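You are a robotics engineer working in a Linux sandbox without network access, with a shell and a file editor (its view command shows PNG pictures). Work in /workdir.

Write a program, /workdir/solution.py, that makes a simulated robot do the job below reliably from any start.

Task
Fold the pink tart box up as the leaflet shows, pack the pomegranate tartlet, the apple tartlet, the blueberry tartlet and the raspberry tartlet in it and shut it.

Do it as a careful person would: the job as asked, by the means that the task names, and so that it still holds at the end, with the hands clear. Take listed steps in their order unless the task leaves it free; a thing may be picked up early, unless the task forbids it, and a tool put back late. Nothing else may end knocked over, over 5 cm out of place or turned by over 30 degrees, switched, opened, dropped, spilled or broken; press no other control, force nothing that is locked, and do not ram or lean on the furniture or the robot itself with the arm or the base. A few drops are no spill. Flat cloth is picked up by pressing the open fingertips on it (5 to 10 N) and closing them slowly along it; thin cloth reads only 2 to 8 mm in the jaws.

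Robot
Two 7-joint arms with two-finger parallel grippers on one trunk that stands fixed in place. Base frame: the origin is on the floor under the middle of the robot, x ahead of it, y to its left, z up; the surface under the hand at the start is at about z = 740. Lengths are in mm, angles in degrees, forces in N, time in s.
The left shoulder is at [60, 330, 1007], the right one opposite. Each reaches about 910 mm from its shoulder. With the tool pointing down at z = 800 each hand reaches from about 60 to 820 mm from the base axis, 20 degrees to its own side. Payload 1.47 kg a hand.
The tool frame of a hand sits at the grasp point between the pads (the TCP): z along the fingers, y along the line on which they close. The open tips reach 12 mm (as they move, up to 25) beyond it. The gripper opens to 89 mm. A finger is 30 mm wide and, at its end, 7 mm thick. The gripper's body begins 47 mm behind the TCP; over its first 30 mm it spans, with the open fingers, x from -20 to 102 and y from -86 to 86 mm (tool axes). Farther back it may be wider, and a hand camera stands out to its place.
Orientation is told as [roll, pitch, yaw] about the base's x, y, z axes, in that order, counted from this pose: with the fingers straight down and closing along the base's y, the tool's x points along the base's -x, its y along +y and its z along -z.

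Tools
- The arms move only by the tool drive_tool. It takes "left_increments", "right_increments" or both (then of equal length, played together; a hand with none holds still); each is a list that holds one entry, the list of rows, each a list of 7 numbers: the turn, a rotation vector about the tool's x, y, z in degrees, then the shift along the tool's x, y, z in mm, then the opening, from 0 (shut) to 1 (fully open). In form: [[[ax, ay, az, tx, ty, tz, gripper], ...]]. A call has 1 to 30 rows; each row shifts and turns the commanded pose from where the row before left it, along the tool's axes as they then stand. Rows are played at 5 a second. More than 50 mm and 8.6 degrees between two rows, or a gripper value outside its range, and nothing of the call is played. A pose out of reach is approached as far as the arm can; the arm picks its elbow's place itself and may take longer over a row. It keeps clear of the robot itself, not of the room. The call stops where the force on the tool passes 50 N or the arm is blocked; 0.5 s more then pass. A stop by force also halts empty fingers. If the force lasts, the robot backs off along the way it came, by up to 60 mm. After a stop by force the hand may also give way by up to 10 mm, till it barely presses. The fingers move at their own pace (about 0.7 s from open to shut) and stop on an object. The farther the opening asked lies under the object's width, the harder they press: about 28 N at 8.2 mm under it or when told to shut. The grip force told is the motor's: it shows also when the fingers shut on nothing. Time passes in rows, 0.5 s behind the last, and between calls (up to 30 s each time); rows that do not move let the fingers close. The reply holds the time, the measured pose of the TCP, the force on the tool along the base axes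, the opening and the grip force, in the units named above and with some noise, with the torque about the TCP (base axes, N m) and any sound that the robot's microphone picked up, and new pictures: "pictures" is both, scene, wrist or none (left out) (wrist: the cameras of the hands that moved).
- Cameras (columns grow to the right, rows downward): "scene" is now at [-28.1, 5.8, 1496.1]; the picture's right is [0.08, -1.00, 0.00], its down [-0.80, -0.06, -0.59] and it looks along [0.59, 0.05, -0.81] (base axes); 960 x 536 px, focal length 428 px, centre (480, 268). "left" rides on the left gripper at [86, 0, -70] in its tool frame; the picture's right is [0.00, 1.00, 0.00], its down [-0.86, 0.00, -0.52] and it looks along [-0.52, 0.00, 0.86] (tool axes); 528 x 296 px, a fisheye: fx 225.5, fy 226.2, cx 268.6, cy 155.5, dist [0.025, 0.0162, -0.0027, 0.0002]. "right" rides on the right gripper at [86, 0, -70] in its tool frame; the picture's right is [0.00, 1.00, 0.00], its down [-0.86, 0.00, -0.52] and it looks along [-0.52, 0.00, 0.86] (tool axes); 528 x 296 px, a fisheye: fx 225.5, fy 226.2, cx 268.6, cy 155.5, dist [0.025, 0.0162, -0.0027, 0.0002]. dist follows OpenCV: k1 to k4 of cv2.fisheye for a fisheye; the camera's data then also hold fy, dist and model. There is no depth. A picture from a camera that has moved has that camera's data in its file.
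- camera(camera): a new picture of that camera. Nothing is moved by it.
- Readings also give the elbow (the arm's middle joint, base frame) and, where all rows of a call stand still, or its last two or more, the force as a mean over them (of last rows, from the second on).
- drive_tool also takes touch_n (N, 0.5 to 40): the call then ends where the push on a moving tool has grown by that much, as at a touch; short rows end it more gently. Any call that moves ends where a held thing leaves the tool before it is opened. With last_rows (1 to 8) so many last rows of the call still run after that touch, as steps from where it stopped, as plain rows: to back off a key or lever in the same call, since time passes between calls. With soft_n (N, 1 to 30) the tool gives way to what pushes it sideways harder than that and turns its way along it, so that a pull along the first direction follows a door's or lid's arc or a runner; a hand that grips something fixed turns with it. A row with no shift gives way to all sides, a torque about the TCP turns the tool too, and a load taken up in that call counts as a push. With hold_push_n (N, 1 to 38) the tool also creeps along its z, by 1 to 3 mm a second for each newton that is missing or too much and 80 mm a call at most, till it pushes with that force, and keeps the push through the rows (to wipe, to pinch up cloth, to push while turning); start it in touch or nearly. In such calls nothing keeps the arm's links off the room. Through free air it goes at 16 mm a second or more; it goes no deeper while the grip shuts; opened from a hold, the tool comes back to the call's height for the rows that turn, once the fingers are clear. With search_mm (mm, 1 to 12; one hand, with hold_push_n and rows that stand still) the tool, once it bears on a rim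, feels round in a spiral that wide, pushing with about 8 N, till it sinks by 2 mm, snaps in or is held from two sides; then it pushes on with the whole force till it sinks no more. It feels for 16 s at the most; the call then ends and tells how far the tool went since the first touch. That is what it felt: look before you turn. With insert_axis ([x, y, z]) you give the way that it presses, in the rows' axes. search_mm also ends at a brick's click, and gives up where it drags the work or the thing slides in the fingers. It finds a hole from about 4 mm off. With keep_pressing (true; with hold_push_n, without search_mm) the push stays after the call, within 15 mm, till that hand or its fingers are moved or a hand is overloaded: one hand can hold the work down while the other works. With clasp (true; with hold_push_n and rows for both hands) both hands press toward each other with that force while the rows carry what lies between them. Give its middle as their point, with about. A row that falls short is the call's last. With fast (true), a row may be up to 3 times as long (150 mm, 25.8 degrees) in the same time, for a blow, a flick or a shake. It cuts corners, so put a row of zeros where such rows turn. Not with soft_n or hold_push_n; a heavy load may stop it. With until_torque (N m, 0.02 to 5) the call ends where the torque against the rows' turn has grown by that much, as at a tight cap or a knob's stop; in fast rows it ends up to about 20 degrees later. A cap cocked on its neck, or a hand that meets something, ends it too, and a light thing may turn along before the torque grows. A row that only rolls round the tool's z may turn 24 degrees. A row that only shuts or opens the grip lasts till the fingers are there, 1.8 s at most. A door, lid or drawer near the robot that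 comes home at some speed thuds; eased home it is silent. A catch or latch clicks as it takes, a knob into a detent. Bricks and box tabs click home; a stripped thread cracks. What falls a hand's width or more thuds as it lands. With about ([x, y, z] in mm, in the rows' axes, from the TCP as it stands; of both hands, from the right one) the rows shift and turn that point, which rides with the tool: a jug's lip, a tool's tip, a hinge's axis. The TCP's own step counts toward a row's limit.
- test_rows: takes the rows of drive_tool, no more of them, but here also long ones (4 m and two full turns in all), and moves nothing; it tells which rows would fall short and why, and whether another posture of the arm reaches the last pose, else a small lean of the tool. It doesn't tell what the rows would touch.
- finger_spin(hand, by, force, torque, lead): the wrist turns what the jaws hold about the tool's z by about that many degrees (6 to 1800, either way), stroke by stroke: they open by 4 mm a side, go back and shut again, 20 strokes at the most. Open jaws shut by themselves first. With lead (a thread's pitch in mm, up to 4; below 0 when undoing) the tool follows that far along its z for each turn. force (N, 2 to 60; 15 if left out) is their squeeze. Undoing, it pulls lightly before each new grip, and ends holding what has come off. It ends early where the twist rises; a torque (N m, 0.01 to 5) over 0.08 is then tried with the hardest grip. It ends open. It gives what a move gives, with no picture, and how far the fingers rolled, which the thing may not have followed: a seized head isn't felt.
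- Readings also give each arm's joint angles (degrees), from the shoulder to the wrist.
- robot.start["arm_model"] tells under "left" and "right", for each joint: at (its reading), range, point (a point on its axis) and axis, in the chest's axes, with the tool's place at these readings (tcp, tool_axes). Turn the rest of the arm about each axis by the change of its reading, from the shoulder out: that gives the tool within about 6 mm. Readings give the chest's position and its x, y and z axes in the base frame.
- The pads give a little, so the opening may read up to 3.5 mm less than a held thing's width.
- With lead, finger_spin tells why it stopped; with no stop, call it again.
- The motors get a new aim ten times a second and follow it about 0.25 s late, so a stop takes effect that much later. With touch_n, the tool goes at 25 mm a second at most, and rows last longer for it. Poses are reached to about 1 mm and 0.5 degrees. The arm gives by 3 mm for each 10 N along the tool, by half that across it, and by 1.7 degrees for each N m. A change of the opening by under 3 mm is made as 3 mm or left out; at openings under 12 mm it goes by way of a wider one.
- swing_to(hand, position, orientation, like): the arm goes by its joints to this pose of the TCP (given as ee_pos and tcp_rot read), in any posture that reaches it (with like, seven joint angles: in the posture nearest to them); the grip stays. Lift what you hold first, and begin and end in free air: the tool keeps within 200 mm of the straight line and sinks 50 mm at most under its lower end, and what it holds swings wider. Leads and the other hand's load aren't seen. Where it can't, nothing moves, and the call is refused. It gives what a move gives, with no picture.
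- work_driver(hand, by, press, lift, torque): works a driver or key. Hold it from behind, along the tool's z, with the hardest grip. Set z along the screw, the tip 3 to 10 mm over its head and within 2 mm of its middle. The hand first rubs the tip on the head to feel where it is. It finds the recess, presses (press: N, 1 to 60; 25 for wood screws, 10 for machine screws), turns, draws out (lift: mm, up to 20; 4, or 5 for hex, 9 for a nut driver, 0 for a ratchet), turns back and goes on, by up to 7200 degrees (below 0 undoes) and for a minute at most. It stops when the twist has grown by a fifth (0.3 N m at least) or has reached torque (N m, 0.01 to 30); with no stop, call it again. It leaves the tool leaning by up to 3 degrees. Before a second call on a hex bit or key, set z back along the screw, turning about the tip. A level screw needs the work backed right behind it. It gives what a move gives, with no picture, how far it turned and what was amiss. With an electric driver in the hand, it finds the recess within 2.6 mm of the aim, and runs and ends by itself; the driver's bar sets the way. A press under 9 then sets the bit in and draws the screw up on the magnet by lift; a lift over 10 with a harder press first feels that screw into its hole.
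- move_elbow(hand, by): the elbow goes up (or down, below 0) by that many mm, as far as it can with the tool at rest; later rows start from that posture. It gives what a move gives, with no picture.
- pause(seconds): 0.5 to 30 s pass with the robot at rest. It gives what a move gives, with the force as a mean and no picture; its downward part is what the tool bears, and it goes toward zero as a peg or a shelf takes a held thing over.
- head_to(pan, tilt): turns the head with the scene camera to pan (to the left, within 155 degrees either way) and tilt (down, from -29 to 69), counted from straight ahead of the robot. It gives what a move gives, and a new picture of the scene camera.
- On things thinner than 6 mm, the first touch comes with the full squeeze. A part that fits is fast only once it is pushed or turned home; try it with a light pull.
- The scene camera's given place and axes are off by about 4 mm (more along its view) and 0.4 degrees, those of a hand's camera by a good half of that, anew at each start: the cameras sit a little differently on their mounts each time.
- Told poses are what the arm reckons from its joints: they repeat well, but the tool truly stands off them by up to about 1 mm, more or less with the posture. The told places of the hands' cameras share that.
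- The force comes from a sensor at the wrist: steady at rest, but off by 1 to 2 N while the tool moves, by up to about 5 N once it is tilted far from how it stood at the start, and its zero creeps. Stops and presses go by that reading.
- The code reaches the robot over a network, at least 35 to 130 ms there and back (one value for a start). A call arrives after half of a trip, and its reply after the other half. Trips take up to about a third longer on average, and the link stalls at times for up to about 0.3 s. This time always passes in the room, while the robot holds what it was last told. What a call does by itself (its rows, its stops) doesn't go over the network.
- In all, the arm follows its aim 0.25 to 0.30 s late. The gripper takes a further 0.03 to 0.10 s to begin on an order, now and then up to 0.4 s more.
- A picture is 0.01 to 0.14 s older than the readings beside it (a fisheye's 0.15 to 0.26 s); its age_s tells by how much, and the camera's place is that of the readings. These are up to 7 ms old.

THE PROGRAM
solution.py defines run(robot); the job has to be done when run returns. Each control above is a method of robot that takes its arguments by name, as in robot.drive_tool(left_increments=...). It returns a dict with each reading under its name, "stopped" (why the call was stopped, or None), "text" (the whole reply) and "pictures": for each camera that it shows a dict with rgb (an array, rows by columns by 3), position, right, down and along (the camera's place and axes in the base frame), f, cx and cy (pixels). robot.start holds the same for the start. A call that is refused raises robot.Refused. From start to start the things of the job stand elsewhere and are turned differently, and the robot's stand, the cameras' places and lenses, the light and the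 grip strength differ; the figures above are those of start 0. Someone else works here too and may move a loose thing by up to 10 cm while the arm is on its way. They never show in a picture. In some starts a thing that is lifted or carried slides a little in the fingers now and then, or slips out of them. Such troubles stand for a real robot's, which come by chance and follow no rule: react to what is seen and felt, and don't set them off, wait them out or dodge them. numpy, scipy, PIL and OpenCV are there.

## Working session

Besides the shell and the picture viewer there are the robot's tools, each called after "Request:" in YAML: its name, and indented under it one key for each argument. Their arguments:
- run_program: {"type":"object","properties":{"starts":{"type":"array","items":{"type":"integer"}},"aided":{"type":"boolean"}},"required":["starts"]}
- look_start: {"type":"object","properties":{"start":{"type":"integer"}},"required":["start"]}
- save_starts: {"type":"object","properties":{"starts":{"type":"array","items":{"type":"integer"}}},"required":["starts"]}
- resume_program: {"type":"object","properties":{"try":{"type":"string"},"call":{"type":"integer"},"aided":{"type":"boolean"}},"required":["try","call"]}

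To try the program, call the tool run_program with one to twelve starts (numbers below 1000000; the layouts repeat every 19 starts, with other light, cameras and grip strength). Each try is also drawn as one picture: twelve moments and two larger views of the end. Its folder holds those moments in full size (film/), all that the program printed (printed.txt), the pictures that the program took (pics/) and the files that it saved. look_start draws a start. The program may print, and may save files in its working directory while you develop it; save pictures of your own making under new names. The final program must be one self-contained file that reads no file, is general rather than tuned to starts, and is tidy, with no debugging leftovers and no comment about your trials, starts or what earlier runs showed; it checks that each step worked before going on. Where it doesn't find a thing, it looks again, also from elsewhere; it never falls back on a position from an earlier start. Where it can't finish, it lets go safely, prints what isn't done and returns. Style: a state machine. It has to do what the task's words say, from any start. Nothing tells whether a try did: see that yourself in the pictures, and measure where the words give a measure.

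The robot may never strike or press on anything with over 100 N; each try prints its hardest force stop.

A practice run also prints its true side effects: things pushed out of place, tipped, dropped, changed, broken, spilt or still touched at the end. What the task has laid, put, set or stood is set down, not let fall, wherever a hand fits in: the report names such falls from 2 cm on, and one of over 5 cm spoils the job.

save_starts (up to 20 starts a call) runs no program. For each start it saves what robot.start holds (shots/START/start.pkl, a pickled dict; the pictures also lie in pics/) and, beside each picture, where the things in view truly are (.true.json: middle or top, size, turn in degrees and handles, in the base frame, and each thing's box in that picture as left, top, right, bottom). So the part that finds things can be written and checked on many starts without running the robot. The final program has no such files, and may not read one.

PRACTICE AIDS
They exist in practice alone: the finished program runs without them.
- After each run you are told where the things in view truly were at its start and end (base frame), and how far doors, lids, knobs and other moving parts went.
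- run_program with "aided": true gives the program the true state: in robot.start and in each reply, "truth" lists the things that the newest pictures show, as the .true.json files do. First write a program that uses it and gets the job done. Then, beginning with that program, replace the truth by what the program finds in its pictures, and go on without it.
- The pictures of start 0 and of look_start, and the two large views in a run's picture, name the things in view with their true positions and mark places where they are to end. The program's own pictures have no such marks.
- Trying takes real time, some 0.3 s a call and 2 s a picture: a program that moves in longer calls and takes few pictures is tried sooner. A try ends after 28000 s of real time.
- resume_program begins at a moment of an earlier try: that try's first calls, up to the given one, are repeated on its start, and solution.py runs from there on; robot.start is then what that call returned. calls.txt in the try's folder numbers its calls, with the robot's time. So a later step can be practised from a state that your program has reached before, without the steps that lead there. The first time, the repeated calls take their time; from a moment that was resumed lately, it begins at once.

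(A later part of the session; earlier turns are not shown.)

Request:
run_program:
  starts: [209,211,213,215,218,219,221,222,224,225,226,227]

```text
start 209: the program ran to its end; ended at 656 s after 325 calls; force stops 0; side effects: none; picture: runs/053_start209/film.png
truly, at the start (base frame, mm): pink tart box middle [473.0, -86.0, 741.0], turned -3.0 degrees; pomegranate tartlet middle [685.0, 151.0, 761.0], turned -86.0 degrees; pink tart box inside top [473.0, -84.0, 743.0], turned -3.0 degrees; apple tartlet middle [692.0, 59.0, 761.0], turned -46.0 degrees; blueberry tartlet middle [699.0, -32.0, 761.0], turned -6.0 degrees; raspberry tartlet middle [706.0, -124.0, 761.0], turned 34.0 degrees; pink tart box right front ear middle [578.0, -209.0, 741.0], turned to -0.0 degrees (shut 90.0, open 0.0); pink tart box lid middle [485.0, 143.0, 741.0], turned to 0.0 degrees (shut 90.0, open 0.0); pink tart box left lid wing middle [383.0, 152.0, 741.0], turned to 0.0 degrees (shut 90.0, open 0.0); pink tart box front wall middle [466.0, -203.0, 741.0], turned to -0.0 degrees (shut 90.0, open 0.0); pink tart box wall top middle [465.0, -232.0, 741.0], turned to -0.0 degrees (shut 90.0, open 0.0); pink tart box inner wall middle [463.0, -260.0, 741.0], turned to 0.0 degrees (shut 90.0, open 0.0); pink tart box lid flap middle [491.0, 251.0, 741.0], turned to 0.0 degrees (shut 90.0, open 0.0); pink tart box right side middle [585.0, -92.0, 741.0], turned to 0.0 degrees (shut 90.0, open 0.0); pink tart box back wall middle [479.0, 31.0, 741.0], turned to -0.0 degrees (shut 90.0, open 0.0); pink tart box left back ear middle [367.0, 37.0, 741.0], turned to 0.0 degrees (shut 90.0, open 0.0)
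truly, at the end (base frame, mm): pink tart box middle [442.0, -192.0, 741.0], turned 0.0 degrees; pomegranate tartlet middle [406.0, -158.0, 756.0], turned -116.0 degrees; pink tart box inside top [442.0, -190.0, 743.0], turned 0.0 degrees; apple tartlet middle [406.0, -228.0, 756.0], turned 25.0 degrees; raspberry tartlet middle [475.0, -159.0, 756.0], turned 56.0 degrees; lolly stick middle [570.0, 405.0, 795.0], turned -90.0 degrees; lolly stick middle [570.0, 360.0, 795.0], turned -90.0 degrees; stand post middle [570.0, 450.0, 793.0], turned -90.0 degrees; lolly stick middle [620.0, 405.0, 795.0], turned -90.0 degrees; lolly stick middle [620.0, 360.0, 795.0], turned -90.0 degrees; yellow mould lid middle [488.0, 372.0, 750.0], turned -90.0 degrees; blue mould lid middle [488.0, 450.0, 750.0], turned -90.0 degrees; stand post middle [620.0, 450.0, 793.0], turned -90.0 degrees; red mould lid middle [410.0, 372.0, 750.0], turned -90.0 degrees; green mould lid middle [410.0, 450.0, 750.0], turned -90.0 degrees; pink tart box wall top middle [442.0, -280.0, 792.0], turned to 93.1 degrees (shut 90.0, open 0.0)
truly, parts that move: pink tart box right front ear turns from 90 (shut) to 0 (open) degrees: -0 at the start, -40.6 to 159 on the way, 89.6 at the end; pink tart box lid turns from 90 (shut) to 0 (open) degrees: 0 at the start, -2.8 to 92.3 on the way, 92.3 at the end; pink tart box left lid wing turns from 90 (shut) to 0 (open) degrees: 0 at the start, 0 to 128.5 on the way, 89.2 at the end; pink tart box front wall turns from 90 (shut) to 0 (open) degrees: -0 at the start, -0 to 90.5 on the way, 89.5 at the end; pink tart box wall top turns from 90 (shut) to 0 (open) degrees: -0 at the start, -0 to 98.1 on the way, 93.1 at the end; pink tart box inner wall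 turns from 90 (shut) to 0 (open) degrees: 0 at the start, 0 to 110.2 on the way, 86.1 at the end; pink tart box lid flap turns from 90 (shut) to 0 (open) degrees: 0 at the start, 0 to 101.2 on the way, 87.4 at the end; pink tart box right side turns from 90 (shut) to 0 (open) degrees: 0 at the start, 0 to 149.8 on the way, 89.9 at the end
The box is folded, packed and shut.

start 211: the program ran to its end; ended at 670 s after 334 calls; force stops 0; side effects: none; picture: runs/053_start211/film.png
truly, at the start (base frame, mm): pink tart box middle [455.0, -11.0, 741.0], turned 14.0 degrees; pomegranate tartlet middle [688.0, 68.0, 761.0], turned -93.0 degrees; pink tart box inside top [455.0, -9.0, 743.0], turned 14.0 degrees; apple tartlet middle [683.0, -24.0, 761.0], turned -53.0 degrees; blueberry tartlet middle [678.0, -115.0, 761.0], turned -13.0 degrees; raspberry tartlet middle [673.0, -207.0, 761.0], turned 27.0 degrees; pink tart box left front ear middle [376.0, -153.0, 741.0], turned to -0.0 degrees (shut 90.0, open 0.0); pink tart box lid middle [398.0, 211.0, 741.0], turned to 0.0 degrees (shut 90.0, open 0.0); pink tart box back wall middle [426.0, 103.0, 741.0], turned to -0.0 degrees (shut 90.0, open 0.0); pink tart box inner wall middle [499.0, -180.0, 741.0], turned to -0.0 degrees (shut 90.0, open 0.0); pink tart box wall top middle [492.0, -153.0, 741.0], turned to -0.0 degrees (shut 90.0, open 0.0); pink tart box front wall middle [484.0, -125.0, 741.0], turned to -0.0 degrees (shut 90.0, open 0.0); pink tart box right lid wing middle [496.0, 240.0, 741.0], turned to 0.0 degrees (shut 90.0, open 0.0); pink tart box right back ear middle [535.0, 130.0, 741.0], turned to 0.0 degrees (shut 90.0, open 0.0); pink tart box left lid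 wing middle [298.0, 189.0, 741.0], turned to 0.0 degrees (shut 90.0, open 0.0); pink tart box left back ear middle [318.0, 74.0, 741.0], turned to 0.0 degrees (shut 90.0, open 0.0)
truly, at the end (base frame, mm): pink tart box middle [441.0, -145.0, 741.0], turned 0.0 degrees; pomegranate tartlet middle [404.0, -112.0, 756.0], turned -114.0 degrees; pink tart box inside top [441.0, -143.0, 743.0], turned 0.0 degrees; apple tartlet middle [404.0, -180.0, 756.0], turned -34.0 degrees; blueberry tartlet middle [476.0, -185.0, 756.0], turned -79.0 degrees; raspberry tartlet middle [477.0, -107.0, 756.0], turned 60.0 degrees; lolly stick middle [570.0, 410.0, 795.0], turned -90.0 degrees; lolly stick middle [570.0, 455.0, 795.0], turned -90.0 degrees; lolly stick middle [620.0, 410.0, 795.0], turned -90.0 degrees; lolly stick middle [620.0, 455.0, 795.0], turned -90.0 degrees; stand post middle [570.0, 500.0, 793.0], turned -90.0 degrees; yellow mould lid middle [488.0, 422.0, 750.0], turned -90.0 degrees; red mould lid middle [410.0, 422.0, 750.0], turned -90.0 degrees; blue mould lid middle [488.0, 500.0, 750.0], turned -90.0 degrees; stand post middle [620.0, 500.0, 793.0], turned -90.0 degrees; green mould lid middle [410.0, 500.0, 750.0], turned -90.0 degrees
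truly, parts that move: pink tart box left front ear turns from 90 (shut) to 0 (open) degrees: -0 at the start, -71.7 to 129.2 on the way, 89.6 at the end; pink tart box lid turns from 90 (shut) to 0 (open) degrees: 0 at the start, -2.8 to 92.5 on the way, 92.5 at the end; pink tart box back wall turns from 90 (shut) to 0 (open) degrees: -0 at the start, -0 to 90.5 on the way, 90.5 at the end; pink tart box inner wall turns from 90 (shut) to 0 (open) degrees: -0 at the start, -0 to 110.8 on the way, 90 at the end; pink tart box wall top turns from 90 (shut) to 0 (open) degrees: -0 at the start, -0 to 98.1 on the way, 89.2 at the end; pink tart box front wall turns from 90 (shut) to 0 (open) degrees: -0 at the start, -0 to 90.5 on the way, 89.4 at the end; pink tart box right lid wing turns from 90 (shut) to 0 (open) degrees: 0 at the start, 0 to 146.3 on the way, 93 at the end; pink tart box right back ear turns from 90 (shut) to 0 (open) degrees: 0 at the start, -53.5 to 157.8 on the way, 90 at the end
pack: stopped in row 6 (right hand): the held thing left the tool; the commanded pose is now the measured one
The box is folded, packed and shut.

start 213: the program ran to its end; ended at 687 s after 330 calls; force stops 0; side effects: none; picture: runs/053_start213/film.png
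truly, at the start (base frame, mm): pink tart box middle [450.0, 39.0, 741.0], turned 2.0 degrees; pomegranate tartlet middle [692.0, 4.0, 761.0], turned 91.0 degrees; pink tart box inside top [450.0, 41.0, 743.0], turned 2.0 degrees; apple tartlet middle [691.0, 96.0, 761.0], turned 131.0 degrees; blueberry tartlet middle [689.0, 188.0, 761.0], turned 171.0 degrees; raspberry tartlet middle [688.0, 280.0, 761.0], turned -149.0 degrees; pink tart box inner wall middle [457.0, -135.0, 741.0], turned to 0.0 degrees (shut 90.0, open 0.0); pink tart box wall top middle [456.0, -107.0, 741.0], turned to -0.0 degrees (shut 90.0, open 0.0); pink tart box front wall middle [455.0, -78.0, 741.0], turned to -0.0 degrees (shut 90.0, open 0.0); pink tart box left front ear middle [343.0, -83.0, 741.0], turned to -0.0 degrees (shut 90.0, open 0.0); pink tart box right front ear middle [567.0, -74.0, 741.0], turned to -0.0 degrees (shut 90.0, open 0.0); pink tart box left side middle [338.0, 35.0, 741.0], turned to 0.0 degrees (shut 90.0, open 0.0); pink tart box left lid wing middle [339.0, 268.0, 741.0], turned to 0.0 degrees (shut 90.0, open 0.0); pink tart box lid middle [442.0, 268.0, 741.0], turned to 0.0 degrees (shut 90.0, open 0.0); pink tart box right side middle [562.0, 43.0, 741.0], turned to 0.0 degrees (shut 90.0, open 0.0); pink tart box lid flap middle [437.0, 376.0, 741.0], turned to 0.0 degrees (shut 90.0, open 0.0)
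truly, at the end (base frame, mm): pink tart box middle [442.0, -97.0, 741.0], turned 0.0 degrees; pomegranate tartlet middle [405.0, -59.0, 756.0], turned 15.0 degrees; pink tart box inside top [442.0, -95.0, 743.0], turned 0.0 degrees; apple tartlet middle [407.0, -131.0, 756.0], turned -167.0 degrees; blueberry tartlet middle [477.0, -132.0, 756.0], turned 143.0 degrees; raspberry tartlet middle [478.0, -58.0, 756.0], turned -102.0 degrees; lolly stick middle [570.0, 460.0, 795.0], turned -90.0 degrees; lolly stick middle [570.0, 505.0, 795.0], turned -90.0 degrees; lolly stick middle [620.0, 460.0, 795.0], turned -90.0 degrees; lolly stick middle [620.0, 505.0, 795.0], turned -90.0 degrees; yellow mould lid middle [488.0, 472.0, 750.0], turned -90.0 degrees; red mould lid middle [410.0, 472.0, 750.0], turned -90.0 degrees; stand post middle [570.0, 550.0, 793.0], turned -90.0 degrees; blue mould lid middle [488.0, 550.0, 750.0], turned -90.0 degrees; stand post middle [620.0, 550.0, 793.0], turned -90.0 degrees; drying block middle [595.0, 505.0, 753.0], turned -90.0 degrees
truly, parts that move: pink tart box inner wall turns from 90 (shut) to 0 (open) degrees: 0 at the start, 0 to 110.9 on the way, 87 at the end; pink tart box wall top turns from 90 (shut) to 0 (open) degrees: -0 at the start, -0 to 98 on the way, 92.2 at the end; pink tart box front wall turns from 90 (shut) to 0 (open) degrees: -0 at the start, -0 to 90.5 on the way, 89.4 at the end; pink tart box left front ear turns from 90 (shut) to 0 (open) degrees: -0 at the start, -68.3 to 126.9 on the way, 89.6 at the end; pink tart box right front ear turns from 90 (shut) to 0 (open) degrees: -0 at the start, -29.8 to 158.1 on the way, 89.6 at the end; pink tart box left side turns from 90 (shut) to 0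 (open) degrees: 0 at the start, 0 to 157.6 on the way, 89.7 at the end; pink tart box left lid wing turns from 90 (shut) to 0 (open) degrees: 0 at the start, 0 to 131.7 on the way, 90.2 at the end; pink tart box lid turns from 90 (shut) to 0 (open) degrees: 0 at the start, -1.7 to 92.3 on the way, 92.3 at the end
The box is folded, packed and shut.

start 215: the program ran to its end; ended at 673 s after 331 calls; force stops 0; side effects: none; picture: runs/053_start215/film.png
truly, at the start (base frame, mm): pink tart box middle [427.0, -1.0, 741.0], turned 17.0 degrees; pomegranate tartlet middle [642.0, 79.0, 761.0], turned -88.0 degrees; pink tart box inside top [426.0, 0.0, 743.0], turned 17.0 degrees; apple tartlet middle [644.0, -13.0, 761.0], turned -48.0 degrees; blueberry tartlet middle [647.0, -105.0, 761.0], turned -8.0 degrees; raspberry tartlet middle [650.0, -197.0, 761.0], turned 32.0 degrees; pink tart box back wall middle [392.0, 111.0, 741.0], turned to -0.0 degrees (shut 90.0, open 0.0); pink tart box right back ear middle [499.0, 143.0, 741.0], turned to 0.0 degrees (shut 90.0, open 0.0); pink tart box right lid wing middle [455.0, 251.0, 741.0], turned to 0.0 degrees (shut 90.0, open 0.0); pink tart box lid middle [359.0, 218.0, 741.0], turned to 0.0 degrees (shut 90.0, open 0.0); pink tart box inner wall middle [478.0, -168.0, 741.0], turned to 0.0 degrees (shut 90.0, open 0.0); pink tart box wall top middle [470.0, -141.0, 741.0], turned to -0.0 degrees (shut 90.0, open 0.0); pink tart box front wall middle [461.0, -113.0, 741.0], turned to -0.0 degrees (shut 90.0, open 0.0); pink tart box left front ear middle [355.0, -147.0, 741.0], turned to -0.0 degrees (shut 90.0, open 0.0); pink tart box left lid wing middle [260.0, 191.0,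 741.0], turned to 0.0 degrees (shut 90.0, open 0.0); pink tart box left back ear middle [285.0, 77.0, 741.0], turned to 0.0 degrees (shut 90.0, open 0.0)
truly, at the end (base frame, mm): pink tart box middle [431.0, -145.0, 741.0], turned 0.0 degrees; pomegranate tartlet middle [393.0, -110.0, 756.0], turned -169.0 degrees; pink tart box inside top [431.0, -143.0, 743.0], turned 0.0 degrees; apple tartlet middle [394.0, -183.0, 756.0], turned -34.0 degrees; blueberry tartlet middle [466.0, -180.0, 756.0], turned -76.0 degrees; raspberry tartlet middle [464.0, -112.0, 756.0], turned 57.0 degrees; lolly stick middle [520.0, 410.0, 795.0], turned -90.0 degrees; lolly stick middle [520.0, 455.0, 795.0], turned -90.0 degrees; lolly stick middle [570.0, 410.0, 795.0], turned -90.0 degrees; lolly stick middle [570.0, 455.0, 795.0], turned -90.0 degrees; stand post middle [520.0, 500.0, 793.0], turned -90.0 degrees; stand post middle [570.0, 500.0, 793.0], turned -90.0 degrees; yellow mould lid middle [438.0, 422.0, 750.0], turned -90.0 degrees; drying block middle [545.0, 455.0, 753.0], turned -90.0 degrees; blue mould lid middle [438.0, 500.0, 750.0], turned -90.0 degrees; red mould lid middle [360.0, 422.0, 750.0], turned -90.0 degrees
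truly, parts that move: pink tart box back wall turns from 90 (shut) to 0 (open) degrees: -0 at the start, -0 to 90.5 on the way, 90.5 at the end; pink tart box right back ear turns from 90 (shut) to 0 (open) degrees: 0 at the start, -48.7 to 157.2 on the way, 90 at the end; pink tart box right lid wing turns from 90 (shut) to 0 (open) degrees: 0 at the start, 0 to 143.6 on the way, 91.5 at the end; pink tart box lid turns from 90 (shut) to 0 (open) degrees: 0 at the start, -2.8 to 92.2 on the way, 92.2 at the end; pink tart box inner wall turns from 90 (shut) to 0 (open) degrees: 0 at the start, 0 to 109.5 on the way, 87.3 at the end; pink tart box wall top turns from 90 (shut) to 0 (open) degrees: -0 at the start, -0 to 98.2 on the way, 91.9 at the end; pink tart box front wall turns from 90 (shut) to 0 (open) degrees: -0 at the start, -0 to 90.5 on the way, 89.4 at the end; pink tart box left front ear turns from 90 (shut) to 0 (open) degrees: -0 at the start, -70 to 128.5 on the way, 89.6 at the end
The box is folded, packed and shut.

start 218: the program ran to its end; ended at 705 s after 359 calls; force stops 1, the hardest at 50 N; side effects: none; picture: runs/053_start218/film.png
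truly, at the start (base frame, mm): pink tart box middle [436.0, 30.0, 741.0], turned -11.0 degrees; pomegranate tartlet middle [655.0, 122.0, 761.0], turned -93.0 degrees; pink tart box inside top [436.0, 32.0, 743.0], turned -11.0 degrees; apple tartlet middle [650.0, 30.0, 761.0], turned -53.0 degrees; blueberry tartlet middle [646.0, -62.0, 761.0], turned -13.0 degrees; raspberry tartlet middle [641.0, -154.0, 761.0], turned 27.0 degrees; pink tart box back wall middle [459.0, 145.0, 741.0], turned to -0.0 degrees (shut 90.0, open 0.0); pink tart box lid middle [480.0, 255.0, 741.0], turned to 0.0 degrees (shut 90.0, open 0.0); pink tart box right back ear middle [569.0, 123.0, 741.0], turned to 0.0 degrees (shut 90.0, open 0.0); pink tart box right lid wing middle [581.0, 239.0, 741.0], turned to 0.0 degrees (shut 90.0, open 0.0); pink tart box inner wall middle [402.0, -141.0, 741.0], turned to 0.0 degrees (shut 90.0, open 0.0); pink tart box wall top middle [408.0, -113.0, 741.0], turned to -0.0 degrees (shut 90.0, open 0.0); lolly stick middle [520.0, 410.0, 795.0], turned -90.0 degrees; pink tart box left lid wing middle [381.0, 278.0, 741.0], turned to 0.0 degrees (shut 90.0, open 0.0); pink tart box front wall middle [414.0, -85.0, 741.0], turned to -0.0 degrees (shut 90.0, open 0.0); pink tart box left back ear middle [349.0, 166.0, 741.0], turned to 0.0 degrees (shut 90.0, open 0.0)
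truly, at the end (base frame, mm): pink tart box middle [430.0, -143.0, 741.0], turned -1.0 degrees; pomegranate tartlet middle [396.0, -107.0, 756.0], turned -174.0 degrees; pink tart box inside top [430.0, -142.0, 743.0], turned -1.0 degrees; apple tartlet middle [396.0, -176.0, 756.0], turned -34.0 degrees; blueberry tartlet middle [465.0, -177.0, 756.0], turned -79.0 degrees; raspberry tartlet middle [465.0, -107.0, 756.0], turned 56.0 degrees; lolly stick middle [520.0, 410.0, 795.0], turned -90.0 degrees; lolly stick middle [520.0, 455.0, 795.0], turned -90.0 degrees; lolly stick middle [570.0, 410.0, 795.0], turned -90.0 degrees; lolly stick middle [570.0, 455.0, 795.0], turned -90.0 degrees; stand post middle [520.0, 500.0, 793.0], turned -90.0 degrees; stand post middle [570.0, 500.0, 793.0], turned -90.0 degrees; yellow mould lid middle [438.0, 422.0, 750.0], turned -90.0 degrees; drying block middle [545.0, 455.0, 753.0], turned -90.0 degrees; blue mould lid middle [438.0, 500.0, 750.0], turned -90.0 degrees; red mould lid middle [360.0, 422.0, 750.0], turned -90.0 degrees
truly, parts that move: pink tart box back wall turns from 90 (shut) to 0 (open) degrees: -0 at the start, -0 to 90.5 on the way, 90.5 at the end; pink tart box lid turns from 90 (shut) to 0 (open) degrees: 0 at the start, -2.9 to 92.4 on the way, 92.4 at the end; pink tart box right back ear turns from 90 (shut) to 0 (open) degrees: 0 at the start, -38.4 to 157 on the way, 90 at the end; pink tart box right lid wing turns from 90 (shut) to 0 (open) degrees: 0 at the start, 0 to 142.4 on the way, 91.9 at the end; pink tart box inner wall turns from 90 (shut) to 0 (open) degrees: 0 at the start, 0 to 111.2 on the way, 87.2 at the end; pink tart box wall top turns from 90 (shut) to 0 (open) degrees: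 -0 at the start, -0 to 97.8 on the way, 92 at the end; pink tart box left lid wing turns from 90 (shut) to 0 (open) degrees: 0 at the start, 0 to 130.4 on the way, 90 at the end; pink tart box front wall turns from 90 (shut) to 0 (open) degrees: -0 at the start, -0 to 90.5 on the way, 89.4 at the end
place_blank: stopped in row 3 (right hand): the force on the tool passed its limit at 50 N (the readings are from after the stop) (hand on the other arm); the commanded pose is now the measured one
recovering: stopped in row 2 (left hand): the arm was blocked (hand on the other arm); the commanded pose is now the measured one
recovering: stopped in row 4 (left hand): the arm was blocked (hand on the other arm); the commanded pose is now the measured one
pack: stopped in row 16 (left hand): the held thing left the tool; the commanded pose is now the measured one
The box is folded, packed and shut.

start 219: the program ran to its end; ended at 696 s after 342 calls; force stops 1, the hardest at 50 N; side effects: none; picture: runs/053_start219/film.png
truly, at the start (base frame, mm): pink tart box middle [529.0, -48.0, 741.0], turned 20.0 degrees; pomegranate tartlet middle [737.0, 210.0, 761.0], turned -86.0 degrees; pink tart box inside top [529.0, -47.0, 743.0], turned 20.0 degrees; apple tartlet middle [744.0, 118.0, 761.0], turned -46.0 degrees; blueberry tartlet middle [750.0, 26.0, 761.0], turned -6.0 degrees; raspberry tartlet middle [756.0, -66.0, 761.0], turned 34.0 degrees; pink tart box lid flap middle [415.0, 268.0, 741.0], turned to 0.0 degrees (shut 90.0, open 0.0); pink tart box lid middle [451.0, 167.0, 741.0], turned to 0.0 degrees (shut 90.0, open 0.0); pink tart box right lid wing middle [546.0, 205.0, 741.0], turned to 0.0 degrees (shut 90.0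, open 0.0); pink tart box left lid wing middle [354.0, 136.0, 741.0], turned to 0.0 degrees (shut 90.0, open 0.0); lolly stick middle [620.0, 460.0, 795.0], turned -90.0 degrees; pink tart box left front ear middle [464.0, -197.0, 741.0], turned to -0.0 degrees (shut 90.0, open 0.0); pink tart box back wall middle [489.0, 62.0, 741.0], turned to -0.0 degrees (shut 90.0, open 0.0); pink tart box left side middle [424.0, -86.0, 741.0], turned to 0.0 degrees (shut 90.0, open 0.0); pink tart box right back ear middle [595.0, 100.0, 741.0], turned to 0.0 degrees (shut 90.0, open 0.0); red mould lid middle [460.0, 472.0, 750.0], turned -90.0 degrees
truly, at the end (base frame, mm): pink tart box middle [492.0, -96.0, 741.0], turned -1.0 degrees; pomegranate tartlet middle [457.0, -57.0, 756.0], turned -123.0 degrees; pink tart box inside top [492.0, -94.0, 743.0], turned -1.0 degrees; apple tartlet middle [457.0, -129.0, 756.0], turned 10.0 degrees; blueberry tartlet middle [527.0, -129.0, 756.0], turned -28.0 degrees; raspberry tartlet middle [526.0, -59.0, 756.0], turned 56.0 degrees; lolly stick middle [620.0, 460.0, 795.0], turned -90.0 degrees; red mould lid middle [460.0, 472.0, 750.0], turned -90.0 degrees; lolly stick middle [620.0, 505.0, 795.0], turned -90.0 degrees; yellow mould lid middle [538.0, 472.0, 750.0], turned -90.0 degrees; lolly stick middle [670.0, 460.0, 795.0], turned -90.0 degrees; green mould lid middle [460.0, 550.0, 750.0], turned -90.0 degrees; lolly stick middle [670.0, 505.0, 795.0], turned -90.0 degrees; stand post middle [620.0, 550.0, 793.0], turned -90.0 degrees; blue mould lid middle [538.0, 550.0, 750.0], turned -90.0 degrees; drying block middle [645.0, 505.0, 753.0], turned -90.0 degrees
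truly, parts that move: pink tart box lid flap turns from 90 (shut) to 0 (open) degrees: 0 at the start, 0 to 98.6 on the way, 87.3 at the end; pink tart box lid turns from 90 (shut) to 0 (open) degrees: 0 at the start, -2.8 to 92.3 on the way, 92.3 at the end; pink tart box right lid wing turns from 90 (shut) to 0 (open) degrees: 0 at the start, 0 to 140.9 on the way, 91.3 at the end; pink tart box left lid wing turns from 90 (shut) to 0 (open) degrees: 0 at the start, 0 to 129.5 on the way, 90 at the end; pink tart box left front ear turns from 90 (shut) to 0 (open) degrees: -0 at the start, -75.5 to 127.1 on the way, 89.6 at the end; pink tart box back wall turns from 90 (shut) to 0 (open) degrees: -0 at the start, -0 to 90.5 on the way, 90.5 at the end; pink tart box left side turns from 90 (shut) to 0 (open) degrees: 0 at the start, 0 to 159.9 on the way, 89.7 at the end; pink tart box right back ear turns from 90 (shut) to 0 (open) degrees: 0 at the start, -31.3 to 159.4 on the way, 90 at the end
set_sides: stopped in row 18 (left hand): the force on the tool passed its limit at 50 N (the readings are from after the stop); the commanded pose is now the measured one
The box is folded, packed and shut.

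start 221: the program ran to its end; ended at 687 s after 332 calls; force stops 0; side effects: none; picture: runs/053_start221/film.png
truly, at the start (base frame, mm): pink tart box middle [364.0, -140.0, 741.0], turned 0.0 degrees; pomegranate tartlet middle [599.0, 0.0, 761.0], turned -91.0 degrees; pink tart box inside top [364.0, -138.0, 743.0], turned 0.0 degrees; apple tartlet middle [598.0, -92.0, 761.0], turned -51.0 degrees; blueberry tartlet middle [596.0, -184.0, 761.0], turned -11.0 degrees; raspberry tartlet middle [595.0, -276.0, 761.0], turned 29.0 degrees; pink tart box right lid wing middle [465.0, 93.0, 741.0], turned to 0.0 degrees (shut 90.0, open 0.0); pink tart box right back ear middle [475.0, -23.0, 741.0], turned to 0.0 degrees (shut 90.0, open 0.0); pink tart box lid middle [363.0, 89.0, 741.0], turned to 0.0 degrees (shut 90.0, open 0.0); pink tart box inner wall middle [364.0, -315.0, 741.0], turned to 0.0 degrees (shut 90.0, open 0.0); pink tart box back wall middle [363.0, -23.0, 741.0], turned to -0.0 degrees (shut 90.0, open 0.0); pink tart box wall top middle [364.0, -286.0, 741.0], turned to -0.0 degrees (shut 90.0, open 0.0); pink tart box front wall middle [364.0, -257.0, 741.0], turned to -0.0 degrees (shut 90.0, open 0.0); pink tart box right front ear middle [476.0, -257.0, 741.0], turned to -0.0 degrees (shut 90.0, open 0.0); pink tart box lid flap middle [363.0, 197.0, 741.0], turned to 0.0 degrees (shut 90.0, open 0.0); lolly stick middle [470.0, 310.0, 795.0], turned -90.0 degrees
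truly, at the end (base frame, mm): pink tart box middle [395.0, -244.0, 741.0], turned 0.0 degrees; pomegranate tartlet middle [360.0, -211.0, 756.0], turned -168.0 degrees; pink tart box inside top [395.0, -242.0, 743.0], turned 0.0 degrees; apple tartlet middle [360.0, -277.0, 756.0], turned -34.0 degrees; blueberry tartlet middle [430.0, -283.0, 756.0], turned -72.0 degrees; raspberry tartlet middle [432.0, -207.0, 756.0], turned 69.0 degrees; lolly stick middle [470.0, 355.0, 795.0], turned -90.0 degrees; lolly stick middle [520.0, 355.0, 795.0], turned -90.0 degrees; stand post middle [470.0, 400.0, 793.0], turned -90.0 degrees; lolly stick middle [470.0, 310.0, 795.0], turned -90.0 degrees; stand post middle [520.0, 400.0, 793.0], turned -90.0 degrees; lolly stick middle [520.0, 310.0, 795.0], turned -90.0 degrees; drying block middle [495.0, 355.0, 753.0], turned -90.0 degrees; pink tart box wall top middle [394.0, -333.0, 792.0], turned to 93.3 degrees (shut 90.0, open 0.0); blue mould lid middle [388.0, 400.0, 750.0], turned -90.0 degrees; pink tart box right front ear middle [452.0, -333.0, 767.0], turned to 89.6 degrees (shut 90.0, open 0.0)
truly, parts that move: pink tart box right lid wing turns from 90 (shut) to 0 (open) degrees: 0 at the start, 0 to 143.3 on the way, 91.7 at the end; pink tart box right back ear turns from 90 (shut) to 0 (open) degrees: 0 at the start, -53.3 to 160.2 on the way, 90 at the end; pink tart box lid turns from 90 (shut) to 0 (open) degrees: 0 at the start, -2.8 to 92.5 on the way, 92.5 at the end; pink tart box inner wall turns from 90 (shut) to 0 (open) degrees: 0 at the start, 0 to 110 on the way, 85.9 at the end; pink tart box back wall turns from 90 (shut) to 0 (open) degrees: -0 at the start, -0 to 90.5 on the way, 90.5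 at the end; pink tart box wall top turns from 90 (shut) to 0 (open) degrees: -0 at the start, -0 to 98.5 on the way, 93.3 at the end; pink tart box front wall turns from 90 (shut) to 0 (open) degrees: -0 at the start, -0 to 90.6 on the way, 89.5 at the end; pink tart box right front ear turns from 90 (shut) to 0 (open) degrees: -0 at the start, -53.4 to 157.9 on the way, 89.6 at the end
The box is folded, packed and shut.

start 222: the program ran to its end; ended at 716 s after 349 calls; force stops 1, the hardest at 50 N; side effects: none; picture: runs/053_start222/film.png
truly, at the start (base frame, mm): pink tart box middle [440.0, -36.0, 741.0], turned 17.0 degrees; pomegranate tartlet middle [687.0, 85.0, 761.0], turned -92.0 degrees; pink tart box inside top [440.0, -34.0, 743.0], turned 17.0 degrees; apple tartlet middle [684.0, -7.0, 761.0], turned -52.0 degrees; blueberry tartlet middle [681.0, -99.0, 761.0], turned -12.0 degrees; raspberry tartlet middle [677.0, -191.0, 761.0], turned 28.0 degrees; pink tart box left front ear middle [368.0, -181.0, 741.0], turned to -0.0 degrees (shut 90.0, open 0.0); pink tart box wall top middle [484.0, -175.0, 741.0], turned to -0.0 degrees (shut 90.0, open 0.0); pink tart box inner wall middle [492.0, -202.0, 741.0], turned to -0.0 degrees (shut 90.0, open 0.0); pink tart box front wall middle [475.0, -148.0, 741.0], turned to -0.0 degrees (shut 90.0, open 0.0); pink tart box left side middle [333.0, -69.0, 741.0], turned to 0.0 degrees (shut 90.0, open 0.0); pink tart box lid middle [372.0, 183.0, 741.0], turned to -0.0 degrees (shut 90.0, open 0.0); pink tart box right lid wing middle [468.0, 217.0, 741.0], turned to 0.0 degrees (shut 90.0, open 0.0); pink tart box right front ear middle [582.0, -114.0, 741.0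], turned to -0.0 degrees (shut 90.0, open 0.0); pink tart box back wall middle [405.0, 76.0, 741.0], turned to -0.0 degrees (shut 90.0, open 0.0); pink tart box right back ear middle [512.0, 109.0, 741.0], turned to 0.0 degrees (shut 90.0, open 0.0)
truly, at the end (base frame, mm): pink tart box middle [441.0, -145.0, 741.0], turned 0.0 degrees; pomegranate tartlet middle [406.0, -109.0, 756.0], turned -117.0 degrees; pink tart box inside top [441.0, -143.0, 743.0], turned 0.0 degrees; apple tartlet middle [408.0, -180.0, 756.0], turned -34.0 degrees; blueberry tartlet middle [478.0, -181.0, 756.0], turned -78.0 degrees; raspberry tartlet middle [478.0, -109.0, 756.0], turned 57.0 degrees; lolly stick middle [570.0, 410.0, 795.0], turned -90.0 degrees; lolly stick middle [570.0, 455.0, 795.0], turned -90.0 degrees; lolly stick middle [620.0, 410.0, 795.0], turned -90.0 degrees; lolly stick middle [620.0, 455.0, 795.0], turned -90.0 degrees; stand post middle [570.0, 500.0, 793.0], turned -90.0 degrees; yellow mould lid middle [488.0, 422.0, 750.0], turned -90.0 degrees; red mould lid middle [410.0, 422.0, 750.0], turned -90.0 degrees; blue mould lid middle [488.0, 500.0, 750.0], turned -90.0 degrees; stand post middle [620.0, 500.0, 793.0], turned -90.0 degrees; green mould lid middle [410.0, 500.0, 750.0], turned -90.0 degrees
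truly, parts that move: pink tart box left front ear turns from 90 (shut) to 0 (open) degrees: -0 at the start, -75.7 to 127 on the way, 89.6 at the end; pink tart box wall top turns from 90 (shut) to 0 (open) degrees: -0 at the start, -0 to 98.2 on the way, 94.4 at the end; pink tart box inner wall turns from 90 (shut) to 0 (open) degrees: -0 at the start, -0 to 110.8 on the way, 84.8 at the end; pink tart box front wall turns from 90 (shut) to 0 (open) degrees: -0 at the start, -0 to 90.5 on the way, 89.5 at the end; pink tart box left side turns from 90 (shut) to 0 (open) degrees: 0 at the start, 0 to 160 on the way, 90 at the end; pink tart box lid turns from 90 (shut) to 0 (open) degrees: -0 at the start, -2.5 to 92.3 on the way, 92.3 at the end; pink tart box right lid wing turns from 90 (shut) to 0 (open) degrees: 0 at the start, 0 to 139.3 on the way, 89.4 at the end; pink tart box right front ear turns from 90 (shut) to 0 (open) degrees: -0 at the start, -42.3 to 159.8 on the way, 89.6 at the end
set_sides: stopped in row 18 (left hand): the force on the tool passed its limit at 50 N (the readings are from after the stop); the commanded pose is now the measured one
The box is folded, packed and shut.

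start 224: the program ran to its end; ended at 650 s after 328 calls; force stops 0; side effects: none; picture: runs/053_start224/film.png
truly, at the start (base frame, mm): pink tart box middle [397.0, -37.0, 741.0], turned -1.0 degrees; pomegranate tartlet middle [595.0, 287.0, 761.0], turned -93.0 degrees; pink tart box inside top [397.0, -35.0, 743.0], turned -1.0 degrees; apple tartlet middle [591.0, 195.0, 761.0], turned -53.0 degrees; blueberry tartlet middle [587.0, 103.0, 761.0], turned -13.0 degrees; raspberry tartlet middle [582.0, 11.0, 761.0], turned 27.0 degrees; pink tart box right lid wing middle [503.0, 194.0, 741.0], turned to 0.0 degrees (shut 90.0, open 0.0); pink tart box lid flap middle [402.0, 300.0, 741.0], turned to 0.0 degrees (shut 90.0, open 0.0); pink tart box front wall middle [396.0, -154.0, 741.0], turned to -0.0 degrees (shut 90.0, open 0.0); pink tart box right front ear middle [508.0, -156.0, 741.0], turned to -0.0 degrees (shut 90.0, open 0.0); pink tart box lid middle [401.0, 192.0, 741.0], turned to 0.0 degrees (shut 90.0, open 0.0); pink tart box right side middle [510.0, -39.0, 741.0], turned to 0.0 degrees (shut 90.0, open 0.0); pink tart box wall top middle [395.0, -183.0, 741.0], turned to -0.0 degrees (shut 90.0, open 0.0); pink tart box inner wall middle [395.0, -212.0, 741.0], turned to -0.0 degrees (shut 90.0, open 0.0); tart board middle [589.0, 149.0, 744.0], turned -93.0 degrees; lolly stick middle [470.0, 510.0, 795.0], turned -90.0 degrees
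truly, at the end (base frame, mm): pink tart box middle [386.0, -45.0, 741.0], turned 0.0 degrees; pomegranate tartlet middle [352.0, -10.0, 756.0], turned -133.0 degrees; pink tart box inside top [386.0, -43.0, 743.0], turned 0.0 degrees; apple tartlet middle [352.0, -81.0, 756.0], turned 11.0 degrees; blueberry tartlet middle [423.0, -80.0, 756.0], turned -101.0 degrees; raspberry tartlet middle [422.0, -10.0, 756.0], turned 34.0 degrees; lolly stick middle [470.0, 510.0, 795.0], turned -90.0 degrees; lolly stick middle [520.0, 510.0, 795.0], turned -90.0 degrees; lolly stick middle [470.0, 555.0, 795.0], turned -90.0 degrees; lolly stick middle [520.0, 555.0, 795.0], turned -90.0 degrees; stand post middle [470.0, 600.0, 793.0], turned -90.0 degrees; yellow mould lid middle [388.0, 522.0, 750.0], turned -90.0 degrees; stand post middle [520.0, 600.0, 793.0], turned -90.0 degrees; drying block middle [495.0, 555.0, 753.0], turned -90.0 degrees; red mould lid middle [310.0, 522.0, 750.0], turned -90.0 degrees; blue mould lid middle [388.0, 600.0, 750.0], turned -90.0 degrees
truly, parts that move: pink tart box right lid wing turns from 90 (shut) to 0 (open) degrees: 0 at the start, 0 to 138.6 on the way, 91.1 at the end; pink tart box lid flap turns from 90 (shut) to 0 (open) degrees: 0 at the start, 0 to 100.2 on the way, 87 at the end; pink tart box front wall turns from 90 (shut) to 0 (open) degrees: -0 at the start, -0 to 90.5 on the way, 89.4 at the end; pink tart box right front ear turns from 90 (shut) to 0 (open) degrees: -0 at the start, -46.8 to 159.8 on the way, 89.6 at the end; pink tart box lid turns from 90 (shut) to 0 (open) degrees: 0 at the start, -2.8 to 92.6 on the way, 92.6 at the end; pink tart box right side turns from 90 (shut) to 0 (open) degrees: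 0 at the start, 0 to 151.4 on the way, 89.9 at the end; pink tart box wall top turns from 90 (shut) to 0 (open) degrees: -0 at the start, -0 to 98.1 on the way, 91.8 at the end; pink tart box inner wall turns from 90 (shut) to 0 (open) degrees: -0 at the start, -0 to 110 on the way, 87.4 at the end
The box is folded, packed and shut.

start 225: the program ran to its end; ended at 740 s after 375 calls; force stops 0; side effects: none; picture: runs/053_start225/film.png
truly, at the start (base frame, mm): pink tart box middle [402.0, 68.0, 741.0], turned 19.0 degrees; pomegranate tartlet middle [631.0, 134.0, 761.0], turned -90.0 degrees; pink tart box inside top [401.0, 70.0, 743.0], turned 19.0 degrees; apple tartlet middle [630.0, 42.0, 761.0], turned -50.0 degrees; blueberry tartlet middle [630.0, -50.0, 761.0], turned -10.0 degrees; raspberry tartlet middle [629.0, -142.0, 761.0], turned 30.0 degrees; pink tart box inner wall middle [460.0, -97.0, 741.0], turned to -0.0 degrees (shut 90.0, open 0.0); pink tart box wall top middle [450.0, -70.0, 741.0], turned to -0.0 degrees (shut 90.0, open 0.0); pink tart box right back ear middle [469.0, 215.0, 741.0], turned to 0.0 degrees (shut 90.0, open 0.0); pink tart box front wall middle [441.0, -42.0, 741.0], turned to -0.0 degrees (shut 90.0, open 0.0); pink tart box back wall middle [363.0, 179.0, 741.0], turned to -0.0 degrees (shut 90.0, open 0.0); pink tart box right side middle [508.0, 105.0, 741.0], turned to 0.0 degrees (shut 90.0, open 0.0); pink tart box left front ear middle [335.0, -80.0, 741.0], turned to -0.0 degrees (shut 90.0, open 0.0); pink tart box right lid wing middle [421.0, 322.0, 741.0], turned to 0.0 degrees (shut 90.0, open 0.0); pink tart box right front ear middle [546.0, -6.0, 741.0], turned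 to -0.0 degrees (shut 90.0, open 0.0); pink tart box lid middle [326.0, 285.0, 741.0], turned to -0.0 degrees (shut 90.0, open 0.0)
truly, at the end (base frame, mm): pink tart box middle [429.0, -98.0, 741.0], turned 0.0 degrees; pomegranate tartlet middle [393.0, -66.0, 756.0], turned -116.0 degrees; pink tart box inside top [429.0, -96.0, 743.0], turned 0.0 degrees; apple tartlet middle [394.0, -133.0, 756.0], turned -40.0 degrees; blueberry tartlet middle [464.0, -135.0, 756.0], turned -79.0 degrees; raspberry tartlet middle [464.0, -63.0, 756.0], turned 56.0 degrees; lolly stick middle [520.0, 460.0, 795.0], turned -90.0 degrees; lolly stick middle [520.0, 505.0, 795.0], turned -90.0 degrees; lolly stick middle [570.0, 460.0, 795.0], turned -90.0 degrees; lolly stick middle [570.0, 505.0, 795.0], turned -90.0 degrees; stand post middle [520.0, 550.0, 793.0], turned -90.0 degrees; yellow mould lid middle [438.0, 472.0, 750.0], turned -90.0 degrees; stand post middle [570.0, 550.0, 793.0], turned -90.0 degrees; drying block middle [545.0, 505.0, 753.0], turned -90.0 degrees; red mould lid middle [360.0, 472.0, 750.0], turned -90.0 degrees; blue mould lid middle [438.0, 550.0, 750.0], turned -90.0 degrees
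truly, parts that move: pink tart box inner wall turns from 90 (shut) to 0 (open) degrees: -0 at the start, -0 to 111.5 on the way, 94.5 at the end; pink tart box wall top turns from 90 (shut) to 0 (open) degrees: -0 at the start, -0 to 98.2 on the way, 84.7 at the end; pink tart box right back ear turns from 90 (shut) to 0 (open) degrees: 0 at the start, -34.3 to 157.7 on the way, 90 at the end; pink tart box front wall turns from 90 (shut) to 0 (open) degrees: -0 at the start, -0 to 90.5 on the way, 89.5 at the end; pink tart box back wall turns from 90 (shut) to 0 (open) degrees: -0 at the start, -0 to 90.5 on the way, 90.5 at the end; pink tart box right side turns from 90 (shut) to 0 (open) degrees: 0 at the start, 0 to 148.3 on the way, 89.3 at the end; pink tart box left front ear turns from 90 (shut) to 0 (open) degrees: -0 at the start, -68.3 to 130.7 on the way, 89.6 at the end; pink tart box right lid wing turns from 90 (shut) to 0 (open) degrees: 0 at the start, 0 to 141.7 on the way, 91.5 at the end
roll_front: the front wall has not closed up
The box is folded, packed and shut.

start 226: the program ran to its end; ended at 658 s after 329 calls; force stops 0; side effects: none; picture: runs/053_start226/film.png
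truly, at the start (base frame, mm): pink tart box middle [345.0, -110.0, 741.0], turned 7.0 degrees; pomegranate tartlet middle [600.0, 51.0, 761.0], turned -89.0 degrees; pink tart box inside top [345.0, -108.0, 743.0], turned 7.0 degrees; apple tartlet middle [602.0, -41.0, 761.0], turned -49.0 degrees; blueberry tartlet middle [604.0, -133.0, 761.0], turned -9.0 degrees; raspberry tartlet middle [606.0, -225.0, 761.0], turned 31.0 degrees; pink tart box inner wall middle [367.0, -283.0, 741.0], turned to -0.0 degrees (shut 90.0, open 0.0); pink tart box right front ear middle [471.0, -212.0, 741.0], turned to -0.0 degrees (shut 90.0, open 0.0); pink tart box wall top middle [364.0, -255.0, 741.0], turned to -0.0 degrees (shut 90.0, open 0.0); pink tart box front wall middle [360.0, -226.0, 741.0], turned to -0.0 degrees (shut 90.0, open 0.0); pink tart box right side middle [457.0, -96.0, 741.0], turned to 0.0 degrees (shut 90.0, open 0.0); pink tart box left front ear middle [249.0, -240.0, 741.0], turned to -0.0 degrees (shut 90.0, open 0.0); pink tart box right back ear middle [442.0, 20.0, 741.0], turned to 0.0 degrees (shut 90.0, open 0.0); pink tart box back wall middle [331.0, 7.0, 741.0], turned to -0.0 degrees (shut 90.0, open 0.0); pink tart box right lid wing middle [417.0, 134.0, 741.0], turned to 0.0 degrees (shut 90.0, open 0.0); pink tart box lid middle [317.0, 118.0, 741.0], turned to 0.0 degrees (shut 90.0, open 0.0)
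truly, at the end (base frame, mm): pink tart box middle [404.0, -192.0, 741.0], turned 0.0 degrees; pomegranate tartlet middle [369.0, -157.0, 756.0], turned -169.0 degrees; pink tart box inside top [404.0, -190.0, 743.0], turned 0.0 degrees; apple tartlet middle [367.0, -226.0, 756.0], turned -34.0 degrees; blueberry tartlet middle [439.0, -227.0, 756.0], turned -78.0 degrees; raspberry tartlet middle [438.0, -157.0, 756.0], turned 66.0 degrees; lolly stick middle [470.0, 405.0, 795.0], turned -90.0 degrees; lolly stick middle [470.0, 360.0, 795.0], turned -90.0 degrees; lolly stick middle [520.0, 405.0, 795.0], turned -90.0 degrees; lolly stick middle [520.0, 360.0, 795.0], turned -90.0 degrees; stand post middle [470.0, 450.0, 793.0], turned -90.0 degrees; stand post middle [520.0, 450.0, 793.0], turned -90.0 degrees; drying block middle [495.0, 405.0, 753.0], turned -90.0 degrees; yellow mould lid middle [388.0, 372.0, 750.0], turned -90.0 degrees; blue mould lid middle [388.0, 450.0, 750.0], turned -90.0 degrees; pink tart box wall top middle [404.0, -280.0, 792.0], turned to 91.9 degrees (shut 90.0, open 0.0)
truly, parts that move: pink tart box inner wall turns from 90 (shut) to 0 (open) degrees: -0 at the start, -0 to 111.5 on the way, 87.3 at the end; pink tart box right front ear turns from 90 (shut) to 0 (open) degrees: -0 at the start, -49 to 158.5 on the way, 89.6 at the end; pink tart box wall top turns from 90 (shut) to 0 (open) degrees: -0 at the start, -0 to 98.1 on the way, 91.9 at the end; pink tart box front wall turns from 90 (shut) to 0 (open) degrees: -0 at the start, -0 to 90.5 on the way, 89.4 at the end; pink tart box right side turns from 90 (shut) to 0 (open) degrees: 0 at the start, 0 to 152 on the way, 90.1 at the end; pink tart box left front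 ear turns from 90 (shut) to 0 (open) degrees: -0 at the start, -70.5 to 129.2 on the way, 89.6 at the end; pink tart box right back ear turns from 90 (shut) to 0 (open) degrees: 0 at the start, -49 to 158.3 on the way, 90 at the end; pink tart box back wall turns from 90 (shut) to 0 (open) degrees: -0 at the start, -0 to 90.5 on the way, 90.5 at the end
The box is folded, packed and shut.

start 227: the program ran to its end; ended at 669 s after 333 calls; force stops 0; side effects: none; picture: runs/053_start227/film.png
truly, at the start (base frame, mm): pink tart box middle [391.0, -182.0, 741.0], turned 17.0 degrees; pomegranate tartlet middle [597.0, 235.0, 761.0], turned -89.0 degrees; pink tart box inside top [390.0, -180.0, 743.0], turned 17.0 degrees; apple tartlet middle [597.0, 143.0, 761.0], turned -49.0 degrees; blueberry tartlet middle [598.0, 51.0, 761.0], turned -9.0 degrees; raspberry tartlet middle [599.0, -41.0, 761.0], turned 31.0 degrees; pink tart box right front ear middle [532.0, -263.0, 741.0], turned to -0.0 degrees (shut 90.0, open 0.0); pink tart box wall top middle [433.0, -322.0, 741.0], turned to -0.0 degrees (shut 90.0, open 0.0); pink tart box inner wall middle [441.0, -349.0, 741.0], turned to 0.0 degrees (shut 90.0, open 0.0); lolly stick middle [470.0, 310.0, 795.0], turned -90.0 degrees; pink tart box front wall middle [424.0, -294.0, 741.0], turned to -0.0 degrees (shut 90.0, open 0.0); lolly stick middle [520.0, 310.0, 795.0], turned -90.0 degrees; pink tart box right lid wing middle [422.0, 70.0, 741.0], turned to 0.0 degrees (shut 90.0, open 0.0); pink tart box right side middle [498.0, -150.0, 741.0], turned to 0.0 degrees (shut 90.0, open 0.0); lolly stick middle [470.0, 355.0, 795.0], turned -90.0 degrees; pink tart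 box lid middle [326.0, 38.0, 741.0], turned to 0.0 degrees (shut 90.0, open 0.0)
truly, at the end (base frame, mm): pink tart box middle [399.0, -247.0, 741.0], turned 0.0 degrees; pomegranate tartlet middle [361.0, -215.0, 756.0], turned -124.0 degrees; pink tart box inside top [399.0, -245.0, 743.0], turned 0.0 degrees; apple tartlet middle [363.0, -282.0, 756.0], turned -45.0 degrees; blueberry tartlet middle [435.0, -283.0, 756.0], turned -90.0 degrees; raspberry tartlet middle [434.0, -214.0, 756.0], turned 46.0 degrees; lolly stick middle [470.0, 355.0, 795.0], turned -90.0 degrees; lolly stick middle [520.0, 355.0, 795.0], turned -90.0 degrees; stand post middle [470.0, 400.0, 793.0], turned -90.0 degrees; lolly stick middle [470.0, 310.0, 795.0], turned -90.0 degrees; stand post middle [520.0, 400.0, 793.0], turned -90.0 degrees; lolly stick middle [520.0, 310.0, 795.0], turned -90.0 degrees; drying block middle [495.0, 355.0, 753.0], turned -90.0 degrees; pink tart box wall top middle [399.0, -335.0, 793.0], turned to 88.7 degrees (shut 90.0, open 0.0); blue mould lid middle [388.0, 400.0, 750.0], turned -90.0 degrees; yellow mould lid middle [388.0, 322.0, 750.0], turned -90.0 degrees
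truly, parts that move: pink tart box right front ear turns from 90 (shut) to 0 (open) degrees: -0 at the start, -30.3 to 160.4 on the way, 89.6 at the end; pink tart box wall top turns from 90 (shut) to 0 (open) degrees: -0 at the start, -0 to 98.1 on the way, 88.7 at the end; pink tart box inner wall turns from 90 (shut) to 0 (open) degrees: 0 at the start, 0 to 122.6 on the way, 90.5 at the end; pink tart box front wall turns from 90 (shut) to 0 (open) degrees: -0 at the start, -0 to 90.5 on the way, 89.4 at the end; pink tart box right lid wing turns from 90 (shut) to 0 (open) degrees: 0 at the start, 0 to 140.6 on the way, 91.1 at the end; pink tart box right side turns from 90 (shut) to 0 (open) degrees: 0 at the start, 0 to 147.3 on the way, 89.4 at the end; pink tart box lid turns from 90 (shut) to 0 (open) degrees: 0 at the start, -2.8 to 92.3 on the way, 92.3 at the end; pink tart box left front ear turns from 90 (shut) to 0 (open) degrees: -0 at the start, -73.7 to 126.3 on the way, 89.6 at the end
The box is folded, packed and shut.
```

```bash
cd /workdir; r=$(ls runs | tail -1 | cut -c1-3); for d in runs/${r}_*; do echo "$d: $(cut -c1-150 $d/printed.txt)"; done
```

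```text
runs/053_start209: The box is folded, packed and shut.
runs/053_start211: pack: stopped in row 6 (right hand): the held thing left the tool; the commanded pose is now the measured one
The box is folded, packed and shut.
runs/053_start213: The box is folded, packed and shut.
runs/053_start215: The box is folded, packed and shut.
runs/053_start218: place_blank: stopped in row 3 (right hand): the force on the tool passed its limit at 50 N (the readings are from after the stop) (hand on the other a
recovering: stopped in row 2 (left hand): the arm was blocked (hand on the other arm); the commanded pose is now the measured one
recovering: stopped in row 4 (left hand): the arm was blocked (hand on the other arm); the commanded pose is now the measured one
pack: stopped in row 16 (left hand): the held thing left the tool; the commanded pose is now the measured one
The box is folded, packed and shut.
runs/053_start219: set_sides: stopped in row 18 (left hand): the force on the tool passed its limit at 50 N (the readings are from after the stop); the commanded pose is
The box is folded, packed and shut.
runs/053_start221: The box is folded, packed and shut.
runs/053_start222: set_sides: stopped in row 18 (left hand): the force on the tool passed its limit at 50 N (the readings are from after the stop); the commanded pose is
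The box is folded, packed and shut.
runs/053_start224: The box is folded, packed and shut.
runs/053_start225: roll_front: the front wall has not closed up
The box is folded, packed and shut.
runs/053_start226: The box is folded, packed and shut.
runs/053_start227: The box is folded, packed and shut.
```

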